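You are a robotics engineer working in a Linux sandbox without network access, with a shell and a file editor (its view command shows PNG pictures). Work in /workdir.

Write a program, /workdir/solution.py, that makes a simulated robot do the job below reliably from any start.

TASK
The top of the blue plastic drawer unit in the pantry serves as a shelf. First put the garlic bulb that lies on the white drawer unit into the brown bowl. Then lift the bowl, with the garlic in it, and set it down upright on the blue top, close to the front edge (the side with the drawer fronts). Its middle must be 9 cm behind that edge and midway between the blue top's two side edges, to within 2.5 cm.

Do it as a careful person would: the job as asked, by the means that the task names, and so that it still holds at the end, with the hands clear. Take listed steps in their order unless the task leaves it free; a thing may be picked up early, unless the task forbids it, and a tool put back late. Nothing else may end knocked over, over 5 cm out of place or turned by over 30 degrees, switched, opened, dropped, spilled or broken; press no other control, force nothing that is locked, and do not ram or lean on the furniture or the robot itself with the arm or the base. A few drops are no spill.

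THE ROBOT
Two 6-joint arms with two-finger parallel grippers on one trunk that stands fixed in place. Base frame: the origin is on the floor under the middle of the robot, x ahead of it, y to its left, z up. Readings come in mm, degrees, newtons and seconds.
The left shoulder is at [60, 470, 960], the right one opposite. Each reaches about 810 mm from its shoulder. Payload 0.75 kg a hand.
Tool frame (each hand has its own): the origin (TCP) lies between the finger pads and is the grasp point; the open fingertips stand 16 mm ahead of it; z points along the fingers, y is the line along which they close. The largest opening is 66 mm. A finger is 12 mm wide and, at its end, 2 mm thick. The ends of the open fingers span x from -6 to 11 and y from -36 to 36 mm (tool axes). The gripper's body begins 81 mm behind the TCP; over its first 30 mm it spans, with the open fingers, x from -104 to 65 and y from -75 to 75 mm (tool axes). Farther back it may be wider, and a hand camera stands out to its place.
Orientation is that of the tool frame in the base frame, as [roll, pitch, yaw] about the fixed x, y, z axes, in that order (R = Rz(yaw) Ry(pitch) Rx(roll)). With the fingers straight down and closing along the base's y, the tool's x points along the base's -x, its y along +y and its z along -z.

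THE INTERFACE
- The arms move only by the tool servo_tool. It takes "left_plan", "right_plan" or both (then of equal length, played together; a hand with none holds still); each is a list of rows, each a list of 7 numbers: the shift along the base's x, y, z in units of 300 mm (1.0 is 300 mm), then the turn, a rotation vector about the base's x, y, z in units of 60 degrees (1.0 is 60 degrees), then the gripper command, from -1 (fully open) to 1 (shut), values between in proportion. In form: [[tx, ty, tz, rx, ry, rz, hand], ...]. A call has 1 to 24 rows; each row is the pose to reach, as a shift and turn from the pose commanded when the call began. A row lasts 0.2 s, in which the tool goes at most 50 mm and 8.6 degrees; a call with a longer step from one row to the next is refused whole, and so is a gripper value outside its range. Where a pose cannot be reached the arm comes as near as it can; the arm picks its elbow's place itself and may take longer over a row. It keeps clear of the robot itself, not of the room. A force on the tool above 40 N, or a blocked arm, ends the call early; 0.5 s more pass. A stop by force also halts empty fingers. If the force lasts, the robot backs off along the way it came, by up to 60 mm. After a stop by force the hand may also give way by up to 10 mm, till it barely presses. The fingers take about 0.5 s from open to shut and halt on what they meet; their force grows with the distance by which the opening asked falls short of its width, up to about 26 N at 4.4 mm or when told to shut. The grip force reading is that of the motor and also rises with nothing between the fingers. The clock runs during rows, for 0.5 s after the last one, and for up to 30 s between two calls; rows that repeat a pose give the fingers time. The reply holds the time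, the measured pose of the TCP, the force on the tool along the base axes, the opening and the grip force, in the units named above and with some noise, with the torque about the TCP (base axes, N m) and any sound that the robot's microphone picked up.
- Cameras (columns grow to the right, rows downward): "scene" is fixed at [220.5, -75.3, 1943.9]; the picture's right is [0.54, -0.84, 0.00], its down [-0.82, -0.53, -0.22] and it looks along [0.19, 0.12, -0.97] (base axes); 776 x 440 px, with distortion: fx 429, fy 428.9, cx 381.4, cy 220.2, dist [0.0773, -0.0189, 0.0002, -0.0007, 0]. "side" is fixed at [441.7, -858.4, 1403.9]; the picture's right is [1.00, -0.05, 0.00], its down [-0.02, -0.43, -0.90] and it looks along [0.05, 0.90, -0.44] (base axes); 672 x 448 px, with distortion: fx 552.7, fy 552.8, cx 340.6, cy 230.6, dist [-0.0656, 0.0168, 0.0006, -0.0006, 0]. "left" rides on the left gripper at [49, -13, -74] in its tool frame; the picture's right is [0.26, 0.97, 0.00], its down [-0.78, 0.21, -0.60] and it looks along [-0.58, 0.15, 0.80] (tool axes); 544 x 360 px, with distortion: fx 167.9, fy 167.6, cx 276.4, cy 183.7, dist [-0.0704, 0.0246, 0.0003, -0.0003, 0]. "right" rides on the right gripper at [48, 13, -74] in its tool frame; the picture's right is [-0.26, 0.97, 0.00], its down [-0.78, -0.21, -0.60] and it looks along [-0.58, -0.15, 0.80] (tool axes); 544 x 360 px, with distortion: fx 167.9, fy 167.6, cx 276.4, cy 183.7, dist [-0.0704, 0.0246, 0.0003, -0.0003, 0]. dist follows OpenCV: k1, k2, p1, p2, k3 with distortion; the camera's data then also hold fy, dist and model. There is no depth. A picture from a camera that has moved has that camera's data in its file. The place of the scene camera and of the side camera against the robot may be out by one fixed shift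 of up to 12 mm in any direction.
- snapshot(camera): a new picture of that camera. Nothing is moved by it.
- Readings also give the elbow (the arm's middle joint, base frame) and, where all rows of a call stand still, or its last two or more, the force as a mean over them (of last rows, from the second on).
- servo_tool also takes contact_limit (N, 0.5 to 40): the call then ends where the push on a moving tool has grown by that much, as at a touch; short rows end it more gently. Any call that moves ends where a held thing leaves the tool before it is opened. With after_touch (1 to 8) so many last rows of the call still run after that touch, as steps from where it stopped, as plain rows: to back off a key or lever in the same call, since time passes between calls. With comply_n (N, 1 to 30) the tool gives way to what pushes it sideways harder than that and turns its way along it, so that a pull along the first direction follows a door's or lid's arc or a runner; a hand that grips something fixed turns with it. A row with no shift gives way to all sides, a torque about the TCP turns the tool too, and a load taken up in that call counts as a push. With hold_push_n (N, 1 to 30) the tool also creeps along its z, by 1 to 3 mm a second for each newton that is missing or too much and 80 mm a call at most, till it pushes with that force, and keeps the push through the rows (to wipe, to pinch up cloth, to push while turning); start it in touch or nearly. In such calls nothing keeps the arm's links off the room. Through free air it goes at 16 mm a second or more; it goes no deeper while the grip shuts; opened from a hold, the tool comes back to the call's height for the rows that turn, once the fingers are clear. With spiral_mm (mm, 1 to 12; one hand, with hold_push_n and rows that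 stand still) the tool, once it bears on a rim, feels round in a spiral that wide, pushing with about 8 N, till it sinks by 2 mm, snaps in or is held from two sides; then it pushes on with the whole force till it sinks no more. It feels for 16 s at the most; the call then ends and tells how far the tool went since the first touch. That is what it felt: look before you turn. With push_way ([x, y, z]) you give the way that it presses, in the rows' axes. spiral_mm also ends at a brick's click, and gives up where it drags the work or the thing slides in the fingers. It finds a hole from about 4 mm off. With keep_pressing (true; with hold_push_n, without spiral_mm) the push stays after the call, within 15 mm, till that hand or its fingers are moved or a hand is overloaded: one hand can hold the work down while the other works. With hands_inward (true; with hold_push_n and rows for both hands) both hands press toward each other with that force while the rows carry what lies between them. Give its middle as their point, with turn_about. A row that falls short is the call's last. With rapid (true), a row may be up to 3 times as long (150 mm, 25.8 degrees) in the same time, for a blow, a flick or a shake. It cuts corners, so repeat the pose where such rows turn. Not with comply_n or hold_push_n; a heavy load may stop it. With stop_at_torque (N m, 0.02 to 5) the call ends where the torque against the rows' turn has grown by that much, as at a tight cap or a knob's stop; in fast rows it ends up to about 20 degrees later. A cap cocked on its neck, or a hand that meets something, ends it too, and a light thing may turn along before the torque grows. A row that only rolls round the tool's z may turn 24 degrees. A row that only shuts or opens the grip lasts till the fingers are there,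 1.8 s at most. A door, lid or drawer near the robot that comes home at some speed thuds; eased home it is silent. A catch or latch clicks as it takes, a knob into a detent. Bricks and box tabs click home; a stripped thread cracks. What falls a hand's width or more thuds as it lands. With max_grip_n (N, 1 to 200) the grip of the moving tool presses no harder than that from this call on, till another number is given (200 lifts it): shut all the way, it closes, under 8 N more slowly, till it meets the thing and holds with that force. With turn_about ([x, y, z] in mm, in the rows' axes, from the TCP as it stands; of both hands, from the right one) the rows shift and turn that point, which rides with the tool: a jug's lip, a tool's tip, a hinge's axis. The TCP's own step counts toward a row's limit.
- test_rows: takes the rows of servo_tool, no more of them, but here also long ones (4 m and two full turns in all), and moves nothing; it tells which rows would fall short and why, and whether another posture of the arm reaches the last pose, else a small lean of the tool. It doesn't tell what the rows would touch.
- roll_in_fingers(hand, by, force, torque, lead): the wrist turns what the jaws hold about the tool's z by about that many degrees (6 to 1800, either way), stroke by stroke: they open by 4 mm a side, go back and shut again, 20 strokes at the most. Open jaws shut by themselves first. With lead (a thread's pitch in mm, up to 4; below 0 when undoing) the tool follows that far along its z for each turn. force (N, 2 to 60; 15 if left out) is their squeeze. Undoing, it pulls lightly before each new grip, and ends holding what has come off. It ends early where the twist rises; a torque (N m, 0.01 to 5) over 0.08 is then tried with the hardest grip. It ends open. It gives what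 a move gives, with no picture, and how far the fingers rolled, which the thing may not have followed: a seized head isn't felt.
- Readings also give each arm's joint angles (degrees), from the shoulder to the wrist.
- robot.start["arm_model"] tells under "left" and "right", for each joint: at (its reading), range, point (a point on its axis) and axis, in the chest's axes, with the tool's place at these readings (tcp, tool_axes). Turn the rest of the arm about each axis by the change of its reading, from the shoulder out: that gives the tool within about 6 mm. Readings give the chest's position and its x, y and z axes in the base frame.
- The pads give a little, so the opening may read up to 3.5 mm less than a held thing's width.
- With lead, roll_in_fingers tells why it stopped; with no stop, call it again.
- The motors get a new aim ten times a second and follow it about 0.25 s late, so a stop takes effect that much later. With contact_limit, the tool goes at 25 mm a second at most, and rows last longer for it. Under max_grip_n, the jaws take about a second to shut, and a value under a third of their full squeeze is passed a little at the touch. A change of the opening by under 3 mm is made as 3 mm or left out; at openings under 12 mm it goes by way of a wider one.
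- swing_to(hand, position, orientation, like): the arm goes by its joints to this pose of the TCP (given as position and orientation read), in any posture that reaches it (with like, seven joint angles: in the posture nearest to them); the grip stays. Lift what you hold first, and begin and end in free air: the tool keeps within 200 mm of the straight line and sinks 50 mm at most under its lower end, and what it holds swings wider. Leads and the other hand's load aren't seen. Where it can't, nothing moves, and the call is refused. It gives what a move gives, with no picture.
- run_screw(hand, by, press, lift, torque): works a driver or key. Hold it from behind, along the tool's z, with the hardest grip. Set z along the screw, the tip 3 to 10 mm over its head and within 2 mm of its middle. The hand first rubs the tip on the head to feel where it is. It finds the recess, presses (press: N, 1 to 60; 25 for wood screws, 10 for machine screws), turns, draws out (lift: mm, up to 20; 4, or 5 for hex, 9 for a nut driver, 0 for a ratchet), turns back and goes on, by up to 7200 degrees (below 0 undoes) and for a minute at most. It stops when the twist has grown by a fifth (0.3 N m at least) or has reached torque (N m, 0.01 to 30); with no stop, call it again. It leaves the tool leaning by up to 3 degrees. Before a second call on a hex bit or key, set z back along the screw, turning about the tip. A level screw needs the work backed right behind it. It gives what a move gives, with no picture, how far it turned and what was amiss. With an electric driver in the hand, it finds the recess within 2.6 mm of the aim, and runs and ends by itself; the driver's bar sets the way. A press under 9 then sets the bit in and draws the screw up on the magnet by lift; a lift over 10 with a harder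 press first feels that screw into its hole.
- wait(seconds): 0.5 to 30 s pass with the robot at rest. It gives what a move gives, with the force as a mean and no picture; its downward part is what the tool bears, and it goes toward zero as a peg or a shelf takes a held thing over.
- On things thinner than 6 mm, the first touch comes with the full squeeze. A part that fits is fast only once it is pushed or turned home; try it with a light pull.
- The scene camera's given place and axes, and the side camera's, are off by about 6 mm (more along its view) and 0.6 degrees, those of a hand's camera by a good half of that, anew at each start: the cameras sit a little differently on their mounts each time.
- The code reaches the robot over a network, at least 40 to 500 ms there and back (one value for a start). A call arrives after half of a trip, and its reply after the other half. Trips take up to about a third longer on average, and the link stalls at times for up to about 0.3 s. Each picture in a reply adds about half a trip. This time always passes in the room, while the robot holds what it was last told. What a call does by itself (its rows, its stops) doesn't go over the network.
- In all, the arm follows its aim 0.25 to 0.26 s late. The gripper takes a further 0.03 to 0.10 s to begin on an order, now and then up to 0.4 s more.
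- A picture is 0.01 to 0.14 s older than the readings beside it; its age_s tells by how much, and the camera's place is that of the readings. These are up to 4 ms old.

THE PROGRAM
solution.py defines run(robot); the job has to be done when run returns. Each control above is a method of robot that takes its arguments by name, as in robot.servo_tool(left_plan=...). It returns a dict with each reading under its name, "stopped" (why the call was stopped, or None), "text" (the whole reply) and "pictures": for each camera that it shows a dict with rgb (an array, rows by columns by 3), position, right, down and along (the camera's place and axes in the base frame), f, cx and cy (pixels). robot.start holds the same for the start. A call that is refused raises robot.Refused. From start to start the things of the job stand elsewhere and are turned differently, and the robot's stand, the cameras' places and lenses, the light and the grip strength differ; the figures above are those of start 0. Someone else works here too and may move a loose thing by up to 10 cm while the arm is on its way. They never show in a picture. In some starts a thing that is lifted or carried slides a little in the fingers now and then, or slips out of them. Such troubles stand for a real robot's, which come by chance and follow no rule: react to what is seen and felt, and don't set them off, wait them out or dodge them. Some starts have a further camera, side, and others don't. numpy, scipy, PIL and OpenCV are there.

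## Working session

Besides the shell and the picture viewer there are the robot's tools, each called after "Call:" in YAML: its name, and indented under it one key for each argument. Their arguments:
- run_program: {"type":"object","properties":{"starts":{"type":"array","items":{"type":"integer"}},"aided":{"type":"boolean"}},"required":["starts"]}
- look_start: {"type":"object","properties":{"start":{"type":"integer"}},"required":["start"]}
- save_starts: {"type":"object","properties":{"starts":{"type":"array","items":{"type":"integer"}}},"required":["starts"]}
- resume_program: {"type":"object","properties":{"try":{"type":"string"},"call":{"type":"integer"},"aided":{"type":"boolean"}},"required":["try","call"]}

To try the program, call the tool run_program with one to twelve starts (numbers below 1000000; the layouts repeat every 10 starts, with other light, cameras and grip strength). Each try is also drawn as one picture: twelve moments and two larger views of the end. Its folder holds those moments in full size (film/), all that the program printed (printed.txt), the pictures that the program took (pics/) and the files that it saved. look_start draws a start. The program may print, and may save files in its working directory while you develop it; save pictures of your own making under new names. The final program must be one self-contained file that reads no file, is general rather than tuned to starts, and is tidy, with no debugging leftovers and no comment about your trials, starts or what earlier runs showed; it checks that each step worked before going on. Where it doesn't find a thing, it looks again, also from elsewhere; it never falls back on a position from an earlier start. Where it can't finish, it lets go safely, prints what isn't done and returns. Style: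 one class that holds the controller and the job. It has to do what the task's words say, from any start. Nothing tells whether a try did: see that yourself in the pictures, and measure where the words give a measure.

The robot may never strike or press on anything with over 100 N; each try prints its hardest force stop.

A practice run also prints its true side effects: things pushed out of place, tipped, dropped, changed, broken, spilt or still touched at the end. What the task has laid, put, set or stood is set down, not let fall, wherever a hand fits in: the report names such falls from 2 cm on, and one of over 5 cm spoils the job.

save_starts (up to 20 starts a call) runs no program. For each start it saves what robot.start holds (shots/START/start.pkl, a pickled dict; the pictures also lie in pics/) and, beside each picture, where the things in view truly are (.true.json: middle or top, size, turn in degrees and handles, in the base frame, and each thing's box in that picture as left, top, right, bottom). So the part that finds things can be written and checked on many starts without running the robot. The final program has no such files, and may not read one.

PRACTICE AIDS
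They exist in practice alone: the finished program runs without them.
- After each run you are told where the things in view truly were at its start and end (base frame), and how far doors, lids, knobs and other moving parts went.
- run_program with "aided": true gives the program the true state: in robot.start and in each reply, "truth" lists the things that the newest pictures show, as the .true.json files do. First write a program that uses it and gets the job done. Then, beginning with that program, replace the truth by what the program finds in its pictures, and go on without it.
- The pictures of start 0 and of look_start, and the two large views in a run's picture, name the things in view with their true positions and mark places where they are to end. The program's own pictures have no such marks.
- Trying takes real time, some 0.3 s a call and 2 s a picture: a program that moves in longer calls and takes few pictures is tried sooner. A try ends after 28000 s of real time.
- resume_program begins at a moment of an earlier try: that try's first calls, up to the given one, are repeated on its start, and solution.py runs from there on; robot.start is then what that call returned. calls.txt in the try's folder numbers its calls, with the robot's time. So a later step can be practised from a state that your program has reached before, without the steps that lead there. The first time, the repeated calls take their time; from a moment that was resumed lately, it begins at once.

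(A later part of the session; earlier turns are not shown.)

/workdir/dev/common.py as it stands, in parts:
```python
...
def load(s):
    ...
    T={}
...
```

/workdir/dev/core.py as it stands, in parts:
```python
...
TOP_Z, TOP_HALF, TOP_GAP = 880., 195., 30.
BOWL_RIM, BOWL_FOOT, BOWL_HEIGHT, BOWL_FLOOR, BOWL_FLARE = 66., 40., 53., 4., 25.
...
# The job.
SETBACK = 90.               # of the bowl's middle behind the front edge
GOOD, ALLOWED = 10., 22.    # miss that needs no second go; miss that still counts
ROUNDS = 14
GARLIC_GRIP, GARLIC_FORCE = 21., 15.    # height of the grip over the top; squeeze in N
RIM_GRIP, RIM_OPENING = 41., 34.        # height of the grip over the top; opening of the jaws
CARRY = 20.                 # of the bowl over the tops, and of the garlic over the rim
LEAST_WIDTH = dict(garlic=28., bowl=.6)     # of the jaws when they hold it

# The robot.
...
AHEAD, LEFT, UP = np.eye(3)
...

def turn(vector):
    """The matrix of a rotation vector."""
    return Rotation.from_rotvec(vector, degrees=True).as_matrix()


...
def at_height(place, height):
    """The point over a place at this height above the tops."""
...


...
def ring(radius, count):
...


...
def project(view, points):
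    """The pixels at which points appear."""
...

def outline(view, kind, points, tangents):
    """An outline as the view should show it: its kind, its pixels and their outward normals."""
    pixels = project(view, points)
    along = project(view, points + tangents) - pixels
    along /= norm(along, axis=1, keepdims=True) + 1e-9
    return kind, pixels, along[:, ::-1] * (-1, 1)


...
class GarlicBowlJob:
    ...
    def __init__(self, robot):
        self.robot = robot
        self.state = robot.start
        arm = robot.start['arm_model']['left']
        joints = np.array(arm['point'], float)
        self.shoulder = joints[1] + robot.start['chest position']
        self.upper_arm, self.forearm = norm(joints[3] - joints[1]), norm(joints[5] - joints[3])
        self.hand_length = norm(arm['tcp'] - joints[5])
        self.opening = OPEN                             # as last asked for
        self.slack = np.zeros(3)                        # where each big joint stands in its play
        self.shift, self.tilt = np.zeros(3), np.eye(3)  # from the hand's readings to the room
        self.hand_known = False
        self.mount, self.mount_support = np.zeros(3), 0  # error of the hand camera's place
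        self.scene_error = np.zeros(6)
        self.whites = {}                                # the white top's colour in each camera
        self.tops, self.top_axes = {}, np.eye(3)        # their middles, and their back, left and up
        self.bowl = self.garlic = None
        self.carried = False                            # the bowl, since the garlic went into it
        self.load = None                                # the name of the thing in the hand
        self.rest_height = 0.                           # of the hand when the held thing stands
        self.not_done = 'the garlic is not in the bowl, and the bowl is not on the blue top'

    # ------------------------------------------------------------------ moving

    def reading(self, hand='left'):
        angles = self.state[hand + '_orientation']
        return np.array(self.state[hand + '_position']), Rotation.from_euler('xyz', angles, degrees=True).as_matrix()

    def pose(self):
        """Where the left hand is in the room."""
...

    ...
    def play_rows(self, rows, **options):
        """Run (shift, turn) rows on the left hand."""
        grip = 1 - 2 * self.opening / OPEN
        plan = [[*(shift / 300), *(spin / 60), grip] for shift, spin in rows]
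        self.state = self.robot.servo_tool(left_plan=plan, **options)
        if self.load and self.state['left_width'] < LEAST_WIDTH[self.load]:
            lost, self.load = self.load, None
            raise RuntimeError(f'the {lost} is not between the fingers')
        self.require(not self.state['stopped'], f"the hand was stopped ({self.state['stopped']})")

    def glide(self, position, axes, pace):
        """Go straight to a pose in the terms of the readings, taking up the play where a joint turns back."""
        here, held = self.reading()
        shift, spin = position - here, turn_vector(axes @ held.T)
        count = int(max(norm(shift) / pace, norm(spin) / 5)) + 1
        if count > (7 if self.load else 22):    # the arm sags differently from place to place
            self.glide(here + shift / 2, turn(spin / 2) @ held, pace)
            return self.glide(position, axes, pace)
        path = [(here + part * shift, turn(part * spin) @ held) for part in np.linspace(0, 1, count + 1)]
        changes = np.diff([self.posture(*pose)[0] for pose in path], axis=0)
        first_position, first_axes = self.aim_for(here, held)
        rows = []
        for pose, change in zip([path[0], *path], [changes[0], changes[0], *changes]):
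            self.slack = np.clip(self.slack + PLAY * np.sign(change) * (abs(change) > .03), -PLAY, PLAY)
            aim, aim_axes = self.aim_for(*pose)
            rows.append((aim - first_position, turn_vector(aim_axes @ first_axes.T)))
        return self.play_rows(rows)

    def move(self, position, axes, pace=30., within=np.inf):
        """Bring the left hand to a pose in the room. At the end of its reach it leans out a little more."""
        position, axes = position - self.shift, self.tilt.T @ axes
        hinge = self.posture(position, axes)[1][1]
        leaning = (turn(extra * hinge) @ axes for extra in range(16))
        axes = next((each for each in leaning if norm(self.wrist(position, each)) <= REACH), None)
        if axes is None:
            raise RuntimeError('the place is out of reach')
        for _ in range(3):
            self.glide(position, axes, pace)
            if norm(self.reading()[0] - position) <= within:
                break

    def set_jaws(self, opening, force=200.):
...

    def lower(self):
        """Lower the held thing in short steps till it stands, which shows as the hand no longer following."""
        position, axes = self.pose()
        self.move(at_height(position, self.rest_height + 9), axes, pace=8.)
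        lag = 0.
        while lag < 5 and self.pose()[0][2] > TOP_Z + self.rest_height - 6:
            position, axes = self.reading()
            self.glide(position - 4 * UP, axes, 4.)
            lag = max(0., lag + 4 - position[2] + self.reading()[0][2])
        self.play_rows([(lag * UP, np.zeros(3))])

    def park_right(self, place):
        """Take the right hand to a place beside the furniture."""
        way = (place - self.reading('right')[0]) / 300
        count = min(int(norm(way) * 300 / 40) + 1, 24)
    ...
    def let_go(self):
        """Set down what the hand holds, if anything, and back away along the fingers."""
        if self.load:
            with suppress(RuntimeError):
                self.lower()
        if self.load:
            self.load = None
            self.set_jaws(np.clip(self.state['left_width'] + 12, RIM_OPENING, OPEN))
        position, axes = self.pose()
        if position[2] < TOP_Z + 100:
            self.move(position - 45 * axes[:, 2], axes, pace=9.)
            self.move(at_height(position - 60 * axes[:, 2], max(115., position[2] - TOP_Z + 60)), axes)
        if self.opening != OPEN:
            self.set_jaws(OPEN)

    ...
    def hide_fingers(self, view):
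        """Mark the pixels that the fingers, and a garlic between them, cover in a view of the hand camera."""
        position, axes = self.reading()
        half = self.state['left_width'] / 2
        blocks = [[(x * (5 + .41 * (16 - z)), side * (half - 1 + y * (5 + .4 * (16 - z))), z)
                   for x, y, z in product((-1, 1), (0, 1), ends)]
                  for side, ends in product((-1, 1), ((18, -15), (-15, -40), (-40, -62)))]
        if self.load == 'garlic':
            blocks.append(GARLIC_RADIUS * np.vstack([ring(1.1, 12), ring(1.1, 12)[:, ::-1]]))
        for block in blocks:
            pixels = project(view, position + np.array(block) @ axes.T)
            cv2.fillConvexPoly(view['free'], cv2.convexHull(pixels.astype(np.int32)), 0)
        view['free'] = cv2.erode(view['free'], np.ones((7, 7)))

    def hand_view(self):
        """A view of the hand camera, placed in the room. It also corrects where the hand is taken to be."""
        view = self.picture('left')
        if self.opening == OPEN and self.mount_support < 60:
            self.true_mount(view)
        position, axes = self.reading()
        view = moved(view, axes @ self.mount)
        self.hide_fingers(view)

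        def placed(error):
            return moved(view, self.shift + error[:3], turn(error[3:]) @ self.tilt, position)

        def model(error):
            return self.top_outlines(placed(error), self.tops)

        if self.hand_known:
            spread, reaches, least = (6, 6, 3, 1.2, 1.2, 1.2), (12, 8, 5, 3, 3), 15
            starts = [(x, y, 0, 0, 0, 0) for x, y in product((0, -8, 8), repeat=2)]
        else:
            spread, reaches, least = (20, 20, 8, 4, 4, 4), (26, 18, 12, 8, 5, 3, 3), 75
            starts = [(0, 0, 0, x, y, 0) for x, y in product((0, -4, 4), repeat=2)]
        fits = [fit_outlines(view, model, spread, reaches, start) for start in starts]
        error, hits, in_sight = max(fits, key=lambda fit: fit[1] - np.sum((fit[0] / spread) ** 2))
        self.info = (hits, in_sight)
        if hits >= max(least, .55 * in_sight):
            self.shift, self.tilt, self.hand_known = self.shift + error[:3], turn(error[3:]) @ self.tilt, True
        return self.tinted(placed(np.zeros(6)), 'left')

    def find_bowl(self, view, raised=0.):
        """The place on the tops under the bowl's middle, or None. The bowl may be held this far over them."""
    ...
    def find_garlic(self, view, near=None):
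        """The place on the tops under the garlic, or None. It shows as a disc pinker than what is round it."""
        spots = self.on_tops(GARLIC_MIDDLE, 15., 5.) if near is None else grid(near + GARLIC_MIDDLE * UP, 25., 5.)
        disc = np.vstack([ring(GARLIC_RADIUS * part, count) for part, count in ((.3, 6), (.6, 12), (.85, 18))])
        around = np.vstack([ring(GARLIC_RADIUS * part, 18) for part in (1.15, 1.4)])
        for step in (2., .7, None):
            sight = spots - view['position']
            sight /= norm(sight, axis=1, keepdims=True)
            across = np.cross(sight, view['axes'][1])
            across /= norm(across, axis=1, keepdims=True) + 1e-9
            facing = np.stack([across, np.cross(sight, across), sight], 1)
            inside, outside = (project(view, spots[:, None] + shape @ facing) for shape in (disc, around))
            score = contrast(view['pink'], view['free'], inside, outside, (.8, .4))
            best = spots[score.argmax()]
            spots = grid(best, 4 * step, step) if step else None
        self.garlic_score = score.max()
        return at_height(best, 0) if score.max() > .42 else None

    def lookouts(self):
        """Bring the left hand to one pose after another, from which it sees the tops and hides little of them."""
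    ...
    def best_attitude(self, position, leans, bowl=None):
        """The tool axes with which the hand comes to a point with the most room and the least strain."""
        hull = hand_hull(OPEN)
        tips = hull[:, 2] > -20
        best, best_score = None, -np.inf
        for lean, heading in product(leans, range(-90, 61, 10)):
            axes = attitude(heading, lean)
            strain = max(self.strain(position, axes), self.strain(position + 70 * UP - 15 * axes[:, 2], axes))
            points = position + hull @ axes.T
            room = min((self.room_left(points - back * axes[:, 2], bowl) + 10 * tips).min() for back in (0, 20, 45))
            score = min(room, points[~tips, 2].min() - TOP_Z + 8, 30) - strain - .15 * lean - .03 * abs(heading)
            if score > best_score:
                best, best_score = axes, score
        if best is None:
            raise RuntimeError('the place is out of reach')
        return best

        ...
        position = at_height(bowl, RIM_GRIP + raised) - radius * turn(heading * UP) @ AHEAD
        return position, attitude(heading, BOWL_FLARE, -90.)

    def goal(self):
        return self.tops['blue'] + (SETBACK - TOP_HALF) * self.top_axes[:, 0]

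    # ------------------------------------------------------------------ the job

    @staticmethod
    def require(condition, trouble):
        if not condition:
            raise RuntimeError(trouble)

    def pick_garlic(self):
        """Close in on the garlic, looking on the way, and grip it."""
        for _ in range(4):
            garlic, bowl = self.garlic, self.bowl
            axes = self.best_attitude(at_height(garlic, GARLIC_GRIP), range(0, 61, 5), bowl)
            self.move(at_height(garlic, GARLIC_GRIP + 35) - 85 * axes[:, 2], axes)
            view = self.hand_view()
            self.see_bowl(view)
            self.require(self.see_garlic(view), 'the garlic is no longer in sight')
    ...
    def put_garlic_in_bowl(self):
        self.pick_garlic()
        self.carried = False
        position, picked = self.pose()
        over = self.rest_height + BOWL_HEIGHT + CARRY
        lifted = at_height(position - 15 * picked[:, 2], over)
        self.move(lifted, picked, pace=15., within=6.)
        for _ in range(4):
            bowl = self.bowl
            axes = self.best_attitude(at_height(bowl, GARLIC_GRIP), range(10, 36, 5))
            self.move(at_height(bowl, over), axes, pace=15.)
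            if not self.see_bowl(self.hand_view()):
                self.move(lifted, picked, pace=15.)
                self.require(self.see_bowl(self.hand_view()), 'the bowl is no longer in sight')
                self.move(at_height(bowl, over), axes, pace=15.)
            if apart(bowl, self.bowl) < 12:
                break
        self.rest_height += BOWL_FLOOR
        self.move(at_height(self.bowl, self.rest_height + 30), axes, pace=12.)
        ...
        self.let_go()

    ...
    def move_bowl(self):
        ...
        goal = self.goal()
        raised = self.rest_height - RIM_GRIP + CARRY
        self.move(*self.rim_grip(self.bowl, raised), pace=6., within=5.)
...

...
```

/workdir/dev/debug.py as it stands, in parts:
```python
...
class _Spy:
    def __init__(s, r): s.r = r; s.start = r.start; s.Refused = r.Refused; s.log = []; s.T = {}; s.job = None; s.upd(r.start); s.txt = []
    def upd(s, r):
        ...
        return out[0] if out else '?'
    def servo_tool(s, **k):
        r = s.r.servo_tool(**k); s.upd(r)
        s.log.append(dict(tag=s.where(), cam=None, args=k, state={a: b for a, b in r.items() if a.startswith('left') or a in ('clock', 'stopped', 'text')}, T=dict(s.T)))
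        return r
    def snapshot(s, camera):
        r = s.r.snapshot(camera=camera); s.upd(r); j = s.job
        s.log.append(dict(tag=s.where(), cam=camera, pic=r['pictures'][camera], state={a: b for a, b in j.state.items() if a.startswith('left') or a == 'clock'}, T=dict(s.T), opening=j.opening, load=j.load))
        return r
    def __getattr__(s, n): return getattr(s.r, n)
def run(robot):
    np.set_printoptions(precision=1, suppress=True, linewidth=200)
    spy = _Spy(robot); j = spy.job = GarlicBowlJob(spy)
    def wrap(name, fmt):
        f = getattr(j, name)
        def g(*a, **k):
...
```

```bash
cd /workdir; for s in 113 116 118; do echo == $s; awk '!/ glide / || /lower/' runs/011_start$s/trace.txt | grep -E 'pick_garlic:61[34]|put_garlic|lower|let_go:316|pick_bowl:65[12]|move_bowl' | grep -v -E 'hand_view|find_' | cut -c1-200; done
```

```text
== 113
  18.3 pick_garlic:613          move        n1 to[638.4 134.3 901. ] err[-1.4 -1.6 -0.3] 0.8deg w65.9 g[647. 134. 898.]/0 d[416. 210. 907.]/0
  20.6 pick_garlic:614          set_jaws    (0.0, 15.0) w44.5 f13.7 g[647. 135. 898.]/0 d[416. 210. 907.]/0
  23.9 put_garlic_in_bowl:622   move        n2 to[627.7 134.8 973.7] err[-0.1  0.9 -2. ] 0.5deg w44.5 g[636. 138. 969.]/1 d[416. 210. 907.]/0
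  31.6 put_garlic_in_bowl:626   move        n4 to[408.4 208.8 973.7] err[-0.4  0.4  1.7] 0.4deg w44.5 g[418. 214. 975.]/35 d[416. 210. 907.]/0
  33.9 put_garlic_in_bowl:634   move        n1 to[405.4 207.9 934.7] err[-3.2  2.4  1.2] 0.6deg w44.5 g[410. 212. 936.]/36 d[416. 210. 907.]/0
  35.6 put_garlic_in_bowl:635   move        n1 to[405.4 207.9 918.7] err[-1.1 -0.1  0.6] 0.1deg w44.5 g[412. 210. 920.]/36 d[416. 210. 907.]/0
  36.9 lower:290                glide       err[-0.2 -0.3 -0.2] F[3.4, -3.3, 6.7]
  36.9 lower:290                move        n1 to[404.3 207.8 913.7] err[-0.2 -0.3 -0.2] 0.1deg w44.5 g[412. 210. 914.]/36 d[416. 210. 907.]/0
  38.3 lower:294                glide       err[-0.1  0.   0.1] F[3.2, -2.3, 6.7]
  39.8 lower:294                glide       err[ 0.2 -0.2  0.6] F[3.4, -1.7, 6.9]
  41.3 lower:294                glide       err[-0.3  0.4  1.3] F[5.0, -4.1, 13.3]
  42.8 lower:294                glide       err[ 1.  -0.9  4.1] F[5.0, -4.1, 16.7]
  43.6 let_go:313               lower       n6 h-1.1 g[413. 209. 904.]/36 d[417. 209. 907.]/0
  45.5 let_go:316               set_jaws    (np.float64(56.5),) w56.6 f0.0 g[413. 209. 904.]/37 d[417. 209. 907.]/0
  67.6 pick_bowl:651            move        n1 to[361.3 244.5 921. ] err[-1.4  1.  -0.7] 0.4deg w33.9 g[413. 209. 904.]/37 d[417. 209. 907.]/0
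  69.1 pick_bowl:652            set_jaws    (0.0, 200.0) w1.9 f28.1 g[395. 212. 903.]/1 d[413. 211. 907.]/1
  71.0 move_bowl:658            move        n1 to[361.3 244.5 940.3] err[ 1.4 -1.7  0.6] 0.5deg w1.9 g[397. 209. 924.]/1 d[414. 208. 928.]/1
  80.1 move_bowl:660            move        n4 to[353.5 -71.4 940.3] err[-0.3 -0.7 -2.4] 0.3deg w1.9 g[ 370. -127.  913.]/41 d[ 390. -122.  918.]/6
  81.9 lower:290                glide       err[-0.8  0.5  0.4] F[6.3, -9.4, 7.5]
  81.9 lower:290                move        n1 to[353.3 -72.  929.3] err[-0.8  0.5  0.4] 0.0deg w1.9 g[ 369. -127.  906.]/40 d[ 389. -121.  911.]/6
  83.4 lower:294                glide       err[ 0.3 -0.8  2.2] F[9.0, -13.2, 10.9]
  84.9 lower:294                glide       err[ 0.3 -0.7  4. ] F[6.3, -9.3, 11.5]
  85.8 let_go:313               lower       n4 h7.2 g[ 370. -128.  906.]/38 d[ 390. -123.  910.]/6
  88.0 let_go:316               set_jaws    (np.float64(34.0),) w33.9 f0.0 g[ 380. -131.  904.]/37 d[ 392. -124.  907.]/0
== 116
  18.1 pick_garlic:613          move        n1 to[697.2 318.  901. ] err[-2.1  0.3 -2.4] 0.4deg w66.1 g[700. 313. 898.]/0 d[452. 290. 907.]/0
  20.6 pick_garlic:614          set_jaws    (0.0, 15.0) w43.8 f12.8 g[701. 317. 899.]/1 d[452. 290. 907.]/0
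  24.0 put_garlic_in_bowl:622   move        n2 to[686.4 318.6 971.6] err[-1.   1.2 -0.9] 0.5deg w43.8 g[690. 320. 972.]/1 d[452. 290. 907.]/0
  32.4 put_garlic_in_bowl:626   move        n4 to[446.1 289.3 971.6] err[-0.2  1.1  3.2] 0.3deg w43.8 g[450. 289. 963.]/35 d[452. 290. 907.]/0
  34.8 put_garlic_in_bowl:634   move        n1 to[445.2 287.7 932.6] err[-3.7  1.   0.7] 0.5deg w43.8 g[452. 291. 922.]/35 d[452. 290. 907.]/0
  36.5 put_garlic_in_bowl:635   move        n1 to[445.2 287.7 916.6] err[-0.1 -0.3 -0.6] 0.4deg w43.8 g[456. 289. 905.]/35 d[452. 290. 907.]/0
  37.9 lower:290                glide       err[ 1.5 -0.8  3.7] F[4.0, -1.3, 12.3]
  37.9 lower:290                move        n1 to[445.  287.4 911.6] err[ 1.5 -0.8  3.7] 0.6deg w43.8 g[457. 289. 904.]/34 d[452. 290. 907.]/0
  39.3 lower:294                glide       err[ 0.6 -0.2  3.2] F[3.7, -0.8, 16.3]
  40.8 lower:294                glide       err[ 1.2 -0.6  3.1] F[5.6, -2.3, 21.4]
  41.7 let_go:313               lower       n4 h11.0 g[459. 288. 904.]/32 d[454. 289. 907.]/0
  43.0 let_go:316               set_jaws    (np.float64(55.8),) w55.6 f0.2 g[458. 288. 904.]/31 d[454. 289. 907.]/0
  65.0 pick_bowl:651            move        n1 to[394.5 312.8 921. ] err[-1.8 -0.4  0.1] 0.3deg w33.9 g[458. 288. 904.]/31 d[454. 289. 907.]/0
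  66.5 pick_bowl:652            set_jaws    (0.0, 200.0) w1.8 f32.9 g[429. 291. 904.]/33 d[450. 289. 908.]/1
  68.4 move_bowl:658            move        n1 to[394.5 312.8 941.1] err[ 1.2  0.6 -0.6] 0.2deg w1.8 g[431. 293. 923.]/32 d[452. 291. 926.]/1
  77.7 move_bowl:660            move        n4 to[400.8 -23.6 941.1] err[ 0.1 -0.4 -1.7] 0.2deg w1.8 g[414. -63. 919.]/32 d[432. -75. 922.]/1
  79.5 move_bowl:666            move        n1 to[408.  -20.1 941.1] err[ 0.9 -0.6 -0.2] 0.2deg w1.8 g[423. -59. 920.]/32 d[440. -71. 923.]/1
  81.3 lower:290                glide       err[-0.7  2.  -0.8] F[2.8, -3.8, 7.2]
  81.3 lower:290                move        n1 to[408.9 -20.7 930.1] err[-0.7  2.  -0.8] 0.4deg w1.8 g[422. -57. 909.]/32 d[440. -69. 912.]/1
  82.8 lower:294                glide       err[ 0.4 -0.1 -0.4] F[2.5, -2.0, 5.7]
  84.3 lower:294                glide       err[ 0.7 -1.1  3.1] F[9.3, -11.4, 11.6]
  85.8 lower:294                glide       err[ 0.5 -0.8  3.7] F[9.7, -12.1, 14.1]
  86.8 let_go:313               lower       n5 h2.4 g[424. -59. 905.]/33 d[441. -71. 908.]/2
  88.3 let_go:316               set_jaws    (np.float64(34.0),) w33.9 f0.0 g[424. -60. 904.]/31 d[442. -71. 907.]/0
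== 118
  13.8 pick_garlic:613          move        n1 to[656.6 187.8 901. ] err[-0.2  0.2 -0.2] 0.6deg w65.9 g[660. 191. 898.]/0 d[403. 265. 907.]/0
  16.1 pick_garlic:614          set_jaws    (0.0, 15.0) w44.1 f12.9 g[661. 192. 899.]/0 d[403. 265. 907.]/0
  19.3 put_garlic_in_bowl:622   move        n2 to[647.6 188.  973.8] err[ 1.3  0.4 -1.9] 0.4deg w44.1 g[652. 194. 970.]/0 d[403. 265. 907.]/0
  27.3 put_garlic_in_bowl:626   move        n4 to[398.8 250.9 973.8] err[-1.5  0.5  3.5] 0.4deg w44.1 g[397. 260. 969.]/35 d[403. 265. 907.]/0
  29.3 put_garlic_in_bowl:634   move        n1 to[402.7 249.9 934.8] err[-2.4  1.1  0. ] 0.7deg w44.1 g[401. 266. 924.]/35 d[403. 265. 907.]/0
  30.9 put_garlic_in_bowl:635   move        n1 to[402.7 249.9 918.8] err[ 0.2 -0.2  0.7] 0.2deg w44.1 g[404. 265. 909.]/34 d[403. 265. 907.]/0
  32.0 lower:290                glide       err[ 0.4 -0.4  1.3] F[3.6, -1.5, 10.4]
  32.0 lower:290                move        n1 to[402.9 249.7 913.8] err[ 0.4 -0.4  1.3] 0.2deg w44.1 g[404. 264. 904.]/34 d[403. 265. 907.]/0
  33.4 lower:294                glide       err[ 1.  -0.6  3.4] F[4.1, -3.0, 16.0]
  34.8 lower:294                glide       err[ 0.7 -0.3  3.4] F[6.4, -4.1, 21.0]
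  35.5 let_go:313               lower       n4 h9.1 g[406. 263. 904.]/31 d[404. 264. 907.]/0
  37.1 let_go:316               set_jaws    (np.float64(56.1),) w55.8 f0.0 g[406. 264. 904.]/31 d[404. 265. 907.]/0
  58.2 pick_bowl:651            move        n1 to[347.2 282.4 921. ] err[ 0.3 -0.5 -0.3] 0.3deg w33.9 g[406. 264. 904.]/31 d[404. 265. 907.]/0
  59.5 pick_bowl:652            set_jaws    (0.0, 200.0) w2.0 f33.2 g[395. 264. 903.]/1 d[404. 265. 907.]/1
  61.3 move_bowl:658            move        n1 to[347.2 282.4 940.7] err[ 1.1 -0.9 -0.5] 0.3deg w2.0 g[396. 265. 923.]/0 d[405. 265. 927.]/0
  70.0 move_bowl:660            move        n4 to[357.7 -34.9 940.7] err[ 2.3 -0.3 -4.3] 0.1deg w2.0 g[389. -68. 920.]/1 d[397. -71. 924.]/1
  71.5 move_bowl:666            move        n1 to[353.5 -35.6 940.7] err[-0.4 -1.5 -4.7] 0.8deg w2.0 g[382. -70. 919.]/1 d[390. -73. 923.]/1
  72.8 lower:290                glide       err[-1.5  1.1 -0.9] F[5.6, -9.1, 4.8]
  72.8 lower:290                move        n1 to[353.1 -37.1 929.7] err[-1.5  1.1 -0.9] 0.1deg w2.0 g[380. -69. 912.]/1 d[389. -72. 916.]/1
  74.3 lower:294                glide       err[ 0.1 -0.4  2.4] F[-0.1, 2.1, 2.1]
  75.6 lower:294                glide       err[0.  0.  3.5] F[3.7, -3.3, 5.6]
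  76.4 let_go:313               lower       n4 h5.2 g[379. -67. 909.]/1 d[388. -71. 913.]/1
  78.2 let_go:316               set_jaws    (np.float64(34.0),) w33.9 f0.0 g[368. -70. 904.]/31 d[388. -71. 907.]/0
```

```bash
cd /workdir; python - <<'E'
import glob,re,numpy as np,collections,pickle
D=collections.defaultdict(list)
for f in sorted(glob.glob('runs/009_*/trace.txt')+glob.glob('runs/01[01]_*/trace.txt')):
    prev=None
    for l in open(f):
        p=l.split()
        if len(p)>3 and p[2]=='glide':
            e=np.array(re.search(r'err\[([^\]]*)\]',l).group(1).split(),float)
            if prev!=p[1]: D[p[1]].append(e)
            prev=p[1]
        elif len(p)>3 and p[2]=='move': prev=None
for k,v in sorted(D.items()):
    v=np.array(v); n=np.linalg.norm(v,axis=1)
    print(k,len(v),'med %.1f max %.1f zmin %.1f zmax %.1f'%(np.median(n),n.max(),v[:,2].min(),v[:,2].max()))
s=pickle.load(open('runs/011_start113/log.pkl','rb'))['start']
m=s['arm_model']['left']; print(m['range']); P=np.array(m['point']); print(np.linalg.norm(P[3]-P[1]),np.linalg.norm(P[5]-P[3]),np.linalg.norm(m['tcp']-P[5]))
E
for d in runs/009_* runs/010_*; do grep -E 'locate.* find_' $d/trace.txt | sed -n 3,4p | tr -d '[]' | awk '{x[NR]=$5;y[NR]=$6} END{printf "(%.0f,%.0f) ", x[2]-x[1], y[2]-y[1]}'; done
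```

```text
let_go:319 46 med 3.5 max 10.4 zmin -5.0 zmax 8.7
let_go:320 46 med 2.0 max 6.3 zmin -1.7 zmax 5.5
locate:515 69 med 6.6 max 15.6 zmin -3.1 zmax 15.5
lower:290 46 med 1.4 max 6.1 zmin -6.0 zmax 3.7
lower:294 46 med 1.1 max 4.1 zmin -1.4 zmax 3.9
move_bowl:658 23 med 2.2 max 4.2 zmin -3.5 zmax 3.1
move_bowl:660 23 med 3.1 max 6.0 zmin -5.3 zmax 0.4
move_bowl:666 13 med 4.9 max 8.6 zmin -8.6 zmax -0.2
pick_bowl:644 23 med 5.2 max 7.5 zmin -7.4 zmax 1.2
pick_bowl:649 23 med 2.0 max 3.0 zmin -1.5 zmax 1.1
pick_bowl:651 23 med 1.8 max 3.3 zmin -2.6 zmax 3.2
pick_garlic:605 25 med 14.0 max 18.2 zmin -18.1 zmax 0.7
pick_garlic:611 23 med 2.4 max 7.2 zmin -6.2 zmax 1.0
pick_garlic:613 23 med 1.6 max 6.3 zmin -2.4 zmax 6.3
put_garlic_in_bowl:622 23 med 7.7 max 11.1 zmin -10.2 zmax 10.8
put_garlic_in_bowl:626 24 med 5.8 max 10.2 zmin -0.1 zmax 10.1
put_garlic_in_bowl:634 23 med 3.6 max 5.2 zmin -3.0 zmax 2.0
put_garlic_in_bowl:635 23 med 1.2 max 3.0 zmin -1.1 zmax 1.8
survey:501 23 med 3.5 max 6.2 zmin 0.3 zmax 6.0
survey:506 24 med 2.6 max 4.8 zmin -4.4 zmax 1.1
[[-175.0, 175.0], [-104.0, 70.0], [0.0, 0.0], [2.0, 178.0], [-175.0, 175.0], [-105.0, 126.0], [-175.0, 175.0]]
305.85669847168623 299.99049984957855 199.8128124020079
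(-15,9) (-16,6) (-6,6) (-6,7) (-1,4) (0,4) (-11,5) (-11,-1) (-13,0) (-18,6) (-10,-0) (-19,4) (-6,0) (-8,0) (-9,5) (-2,3) (-12,2) (-11,3) (-1,8) (-9,5) 
```

View /workdir/runs/010_start111/film.png

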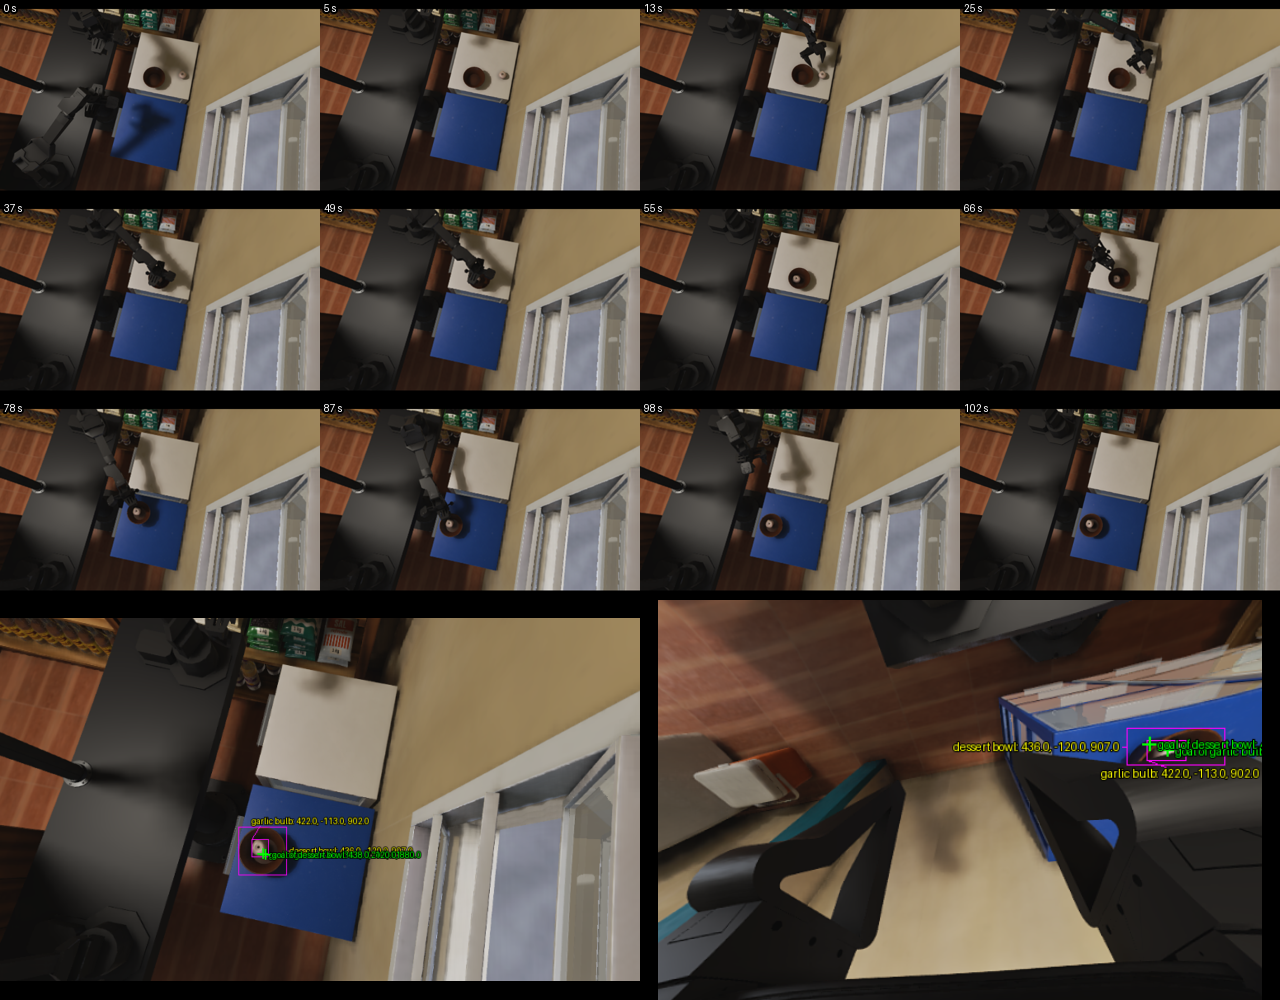

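```bash
cd /workdir/dev; cp core.py core_v1.py; python - <<'E'
s=open('core.py').read()
def rep(a,b):
    global s
    assert s.count(a)==1,(a,s.count(a))
    s=s.replace(a,b)

rep('''GARLIC_GRIP, GARLIC_FORCE = 21., 15.    # height of the grip over the top; squeeze in N
RIM_GRIP, RIM_OPENING = 41., 34.        # height of the grip over the top; opening of the jaws
CARRY = 20.                 # of the bowl over the tops, and of the garlic over the rim
LEAST_WIDTH = dict(garlic=28., bowl=.6)     # of the jaws when they hold it
''','''GARLIC_GRIP, GARLIC_FORCE = 21., 15.        # height of the grip over the top; squeeze in N
RIM_GRIP, RIM_OPENING = 41., 34.            # height of the grip over the top; opening of the jaws
GARLIC_CLEARANCE, BOWL_CLEARANCE = 28., 22.  # when carried: over the bowl's rim; over the tops
LEAST_WIDTH = dict(garlic=28., bowl=.6)     # of the jaws when they hold it
''')
rep('''SETBACK = 90.               # of the bowl's middle behind the front edge
GOOD, ALLOWED = 10., 22.    # miss that needs no second go; miss that still counts
ROUNDS = 14
''','''SETBACK = 90.                               # of the bowl's middle behind the front edge
GOOD, ALLOWED = 10., 22.                    # miss that needs no second go; miss that still counts
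ROUNDS = 14                                 # of looking and acting, at the most
''')
rep("BOWL_HEIGHT + CARRY","BOWL_HEIGHT + GARLIC_CLEARANCE")
rep("RIM_GRIP + CARRY","RIM_GRIP + BOWL_CLEARANCE")
rep("GARLIC_CLEARANCE, BOWL_CLEARANCE = 28., 22.  # when","GARLIC_CARRY, BOWL_CARRY = 28., 22.         # room when")
s=s.replace('GARLIC_CLEARANCE','GARLIC_CARRY').replace('BOWL_CLEARANCE','BOWL_CARRY')

rep('''        if count > (7 if self.load else 22):    # the arm sags differently from place to place
            self.glide(here + shift / 2, turn(spin / 2) @ held, pace)
            return self.glide(position, axes, pace)
''','''        if count > (7 if self.load else 22):    # in legs, as the arm sags differently from place to place
            self.glide(here + shift / 2, turn(spin / 2) @ held, pace)
            self.glide(position, axes, pace)
            return
''')
rep("        return self.play_rows(rows)\n","        self.play_rows(rows)\n")
rep('''        if axes is None:
            raise RuntimeError('the place is out of reach')
        for _ in range(3):
            self.glide(position, axes, pace)
            if norm(self.reading()[0] - position) <= within:
                break
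''','''        require(axes is not None, 'the place is out of reach')
        for _ in range(3):
            self.glide(position, axes, pace)
            miss = norm(self.reading()[0] - position)
            if miss <= within:
                break
            require(miss < 18, 'something is in the way of the hand')
''')
rep('''        """Lower the held thing in short steps till it stands, which shows as the hand no longer following."""
        position, axes = self.pose()
        self.move(at_height(position, self.rest_height + 9), axes, pace=8.)
        lag = 0.
        while lag < 5 and self.pose()[0][2] > TOP_Z + self.rest_height - 6:
            position, axes = self.reading()
            self.glide(position - 4 * UP, axes, 4.)
            lag = max(0., lag + 4 - position[2] + self.reading()[0][2])
''','''        """Lower the held thing in short steps till it stands, which shows as the hand no longer following.

        Friction alone can hold the hand up for a step or two, so a halt that comes early has to last longer.
        """
        position, axes = self.pose()
        lag, above = 0., 9.
        self.move(at_height(position, self.rest_height + above), axes, pace=8.)
        while lag < (5 if above < 3 else 9) and above > -6:
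            position, axes = self.reading()
            self.glide(position - 4 * UP, axes, 4.)
            lag = max(0., lag + 4 - position[2] + self.reading()[0][2])
            above = self.pose()[0][2] - TOP_Z - self.rest_height
''')
rep('''        if best is None:
            raise RuntimeError('the place is out of reach')
''','''        require(best is not None, 'the place is out of reach')
''')
rep('''    @staticmethod
    def require(condition, trouble):
        if not condition:
            raise RuntimeError(trouble)

''','')
s=s.replace('self.require(','require(')
rep('''def turn(vector):''','''def require(condition, trouble):
    if not condition:
        raise RuntimeError(trouble)


def turn(vector):''')
rep('''def outline(view, kind''','''def hide(view, points):
    """Mark the pixels that a body with these corners covers as not to be looked at."""
    cv2.fillConvexPoly(view['free'], cv2.convexHull(project(view, points).astype(np.int32)), 0)


def outline(view, kind''')
rep('''            pixels = project(view, position + np.array(block) @ axes.T)
            cv2.fillConvexPoly(view['free'], cv2.convexHull(pixels.astype(np.int32)), 0)
''','''            hide(view, position + np.array(block) @ axes.T)
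''')
rep("        self.info = (hits, in_sight)\n","")
rep("        self.garlic_score = score.max()\n","")
rep('''        self.bowl = self.garlic = None
        for _ in self.lookouts():
            for look in (self.scene_view, self.hand_view):
                view = look()
                self.bowl = self.find_bowl(view) if self.bowl is None else self.bowl
                self.garlic = self.find_garlic(view) if self.garlic is None else self.garlic
                if self.bowl is not None and self.garlic is not None:
                    return
''','''        self.bowl = self.garlic = None
        for _ in self.lookouts():
            for look in (self.scene_view, self.hand_view):
                view = look()
                self.bowl = self.find_bowl(view) if self.bowl is None else self.bowl
                if self.bowl is None:
                    continue
                if look == self.hand_view:      # from close by, a gleam on the bowl looks like the garlic
                    hide(view, self.bowl + np.vstack([ring(BOWL_FOOT, 24), ring(BOWL_RIM, 24) + BOWL_HEIGHT * UP]))
                self.garlic = self.find_garlic(view)
                if self.garlic is not None:
                    return
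''')
open('core.py','w').write(s)
E
cat > build.sh <<'E'
cd /workdir/dev
if [ "$1" = final ]; then cp core.py ../solution.py; else
sed -E -e 's/^( +)(error, hits, in_sight = max.*)$/\1\2; self.info = (hits, in_sight)/' -e 's/^( +)(return at_height\(best, 0\) if score.*)$/\1self.garlic_score = score.max(); \2/' core.py > ../solution.py
echo "FAULTS = $1" | sed 's/= $/= {}/' >> ../solution.py; cat debug.py >> ../solution.py; fi
python -m py_compile ../solution.py && wc -l core.py
E
python - <<'E'
s=open('/workdir/dev/debug.py').read()
s=s.replace('''    def servo_tool(s, **k):
        r = s.r.servo_tool(**k); s.upd(r)
''','''    def servo_tool(s, **k):
        j = s.job
        if j.load and 'left_plan' in k:
            s.count[j.load] = s.count.get(j.load, 0) + 1
            if s.faults.get('drop_' + j.load) == s.count[j.load]:
                n = len(k['left_plan']) // 2
                k['left_plan'] = k['left_plan'][:n] + [r[:6] + [-1 if j.load == 'garlic' else .2] for r in k['left_plan'][n:n+2]]
                s.txt.append('INJECT drop ' + j.load)
                s.r.servo_tool(**k)
                k = dict(left_plan=[[0, 0, 0, 0, 0, 0, -1 if j.load == 'garlic' else .2]] * 2 + [[0, 0, 0, .0, 0, 0, 1]] * 3)
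                r = dict(s.r.servo_tool(**k)); s.upd(r); r['left_width'] = 0.; r['stopped'] = 'left the tool'
                return r
        r = s.r.servo_tool(**k); s.upd(r)
''')
s=s.replace("s.txt = []","s.txt = []; s.count = {}; s.faults = {}")
s=s.replace('''    def wrap(name, fmt):''','''    if FAULTS:
        G = [t for t in robot.start.get('truth', []) if t['name'] == 'garlic bulb']
        spy.faults = FAULTS.get(int(round(G[0]['centre'][0])), FAULTS.get('*', {})) if G else FAULTS.get('*', {})
        spy.txt.append(f'FAULTS {spy.faults}')
        _fg = j.find_garlic; _n = dict(scene=0, near=0)
        def fg(view, near=None):
            r = _fg(view, near)
            if view['colour'].shape[1] > 700:
                _n['scene'] += 1
                if _n['scene'] <= spy.faults.get('blind', 0): return None
            elif near is not None:
                _n['near'] += 1
                if _n['near'] == 2 and 'off_garlic' in spy.faults: return r + np.array(spy.faults['off_garlic'])
            elif spy.faults.get('blind_hand', 0) > 0:
                spy.faults['blind_hand'] -= 1; spy.txt.append(f'   (hand saw {r} {j.garlic_score:.2f})'); return None
            return r
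        j.find_garlic = fg
        _goal = j.goal
        def goal():
            if 'off_goal' in spy.faults and j.load == 'bowl': return _goal() + np.array(spy.faults.pop('off_goal'))
            return _goal()
        j.goal = goal
    def wrap(name, fmt):''')
open('/workdir/dev/debug.py','w').write(s)
E
sh build.sh "{602: dict(drop_garlic=4), 672: dict(drop_bowl=4), 521: dict(blind=4, blind_hand=3), 647: dict(off_garlic=(0,22,0)), 585: dict(off_goal=(15,25,0)), 700: dict(drop_garlic=5), 660: dict(drop_bowl=5), 604: dict(drop_garlic=2)}"; grep -n "FAULTS =" ../solution.py; grep -n "self.info\|garlic_score" ../solution.py | head -3
```

```text
715 core.py
716:FAULTS = {602: dict(drop_garlic=4), 672: dict(drop_bowl=4), 521: dict(blind=4, blind_hand=3), 647: dict(off_garlic=(0,22,0)), 585: dict(off_goal=(15,25,0)), 700: dict(drop_garlic=5), 660: dict(drop_bowl=5), 604: dict(drop_garlic=2)}
464:        error, hits, in_sight = max(fits, key=lambda fit: fit[1] - np.sum((fit[0] / spread) ** 2)); self.info = (hits, in_sight)
501:        self.garlic_score = score.max(); return at_height(best, 0) if score.max() > .42 else None
767:                spy.faults['blind_hand'] -= 1; spy.txt.append(f'   (hand saw {r} {j.garlic_score:.2f})'); return None
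```

```bash
cd /workdir/dev; python - <<'E'
s=open('core.py').read()
a='''                self.lower()
        if self.load:
            self.load = None
            self.set_jaws('''
b='''                self.lower()
        self.load = None
        if self.opening == 0:
            self.set_jaws('''
assert a in s; open('core.py','w').write(s.replace(a,b))
s=open('debug.py').read()
a=" + [[0, 0, 0, .0, 0, 0, 1]] * 3)"
assert a in s; s=s.replace(a,")").replace("r['left_width'] = 0.; r['stopped']","r['left_width'] = 0. if j.load == 'bowl' else 27.; r['stopped']")
open('debug.py','w').write(s)
E
sh build.sh "{602: dict(drop_garlic=4), 672: dict(drop_bowl=4), 521: dict(blind=4, blind_hand=3), 647: dict(off_garlic=(0,22,0)), 585: dict(off_goal=(15,25,0)), 700: dict(drop_garlic=5), 660: dict(drop_bowl=5), 604: dict(drop_garlic=2)}"
```

```text
715 core.py
```

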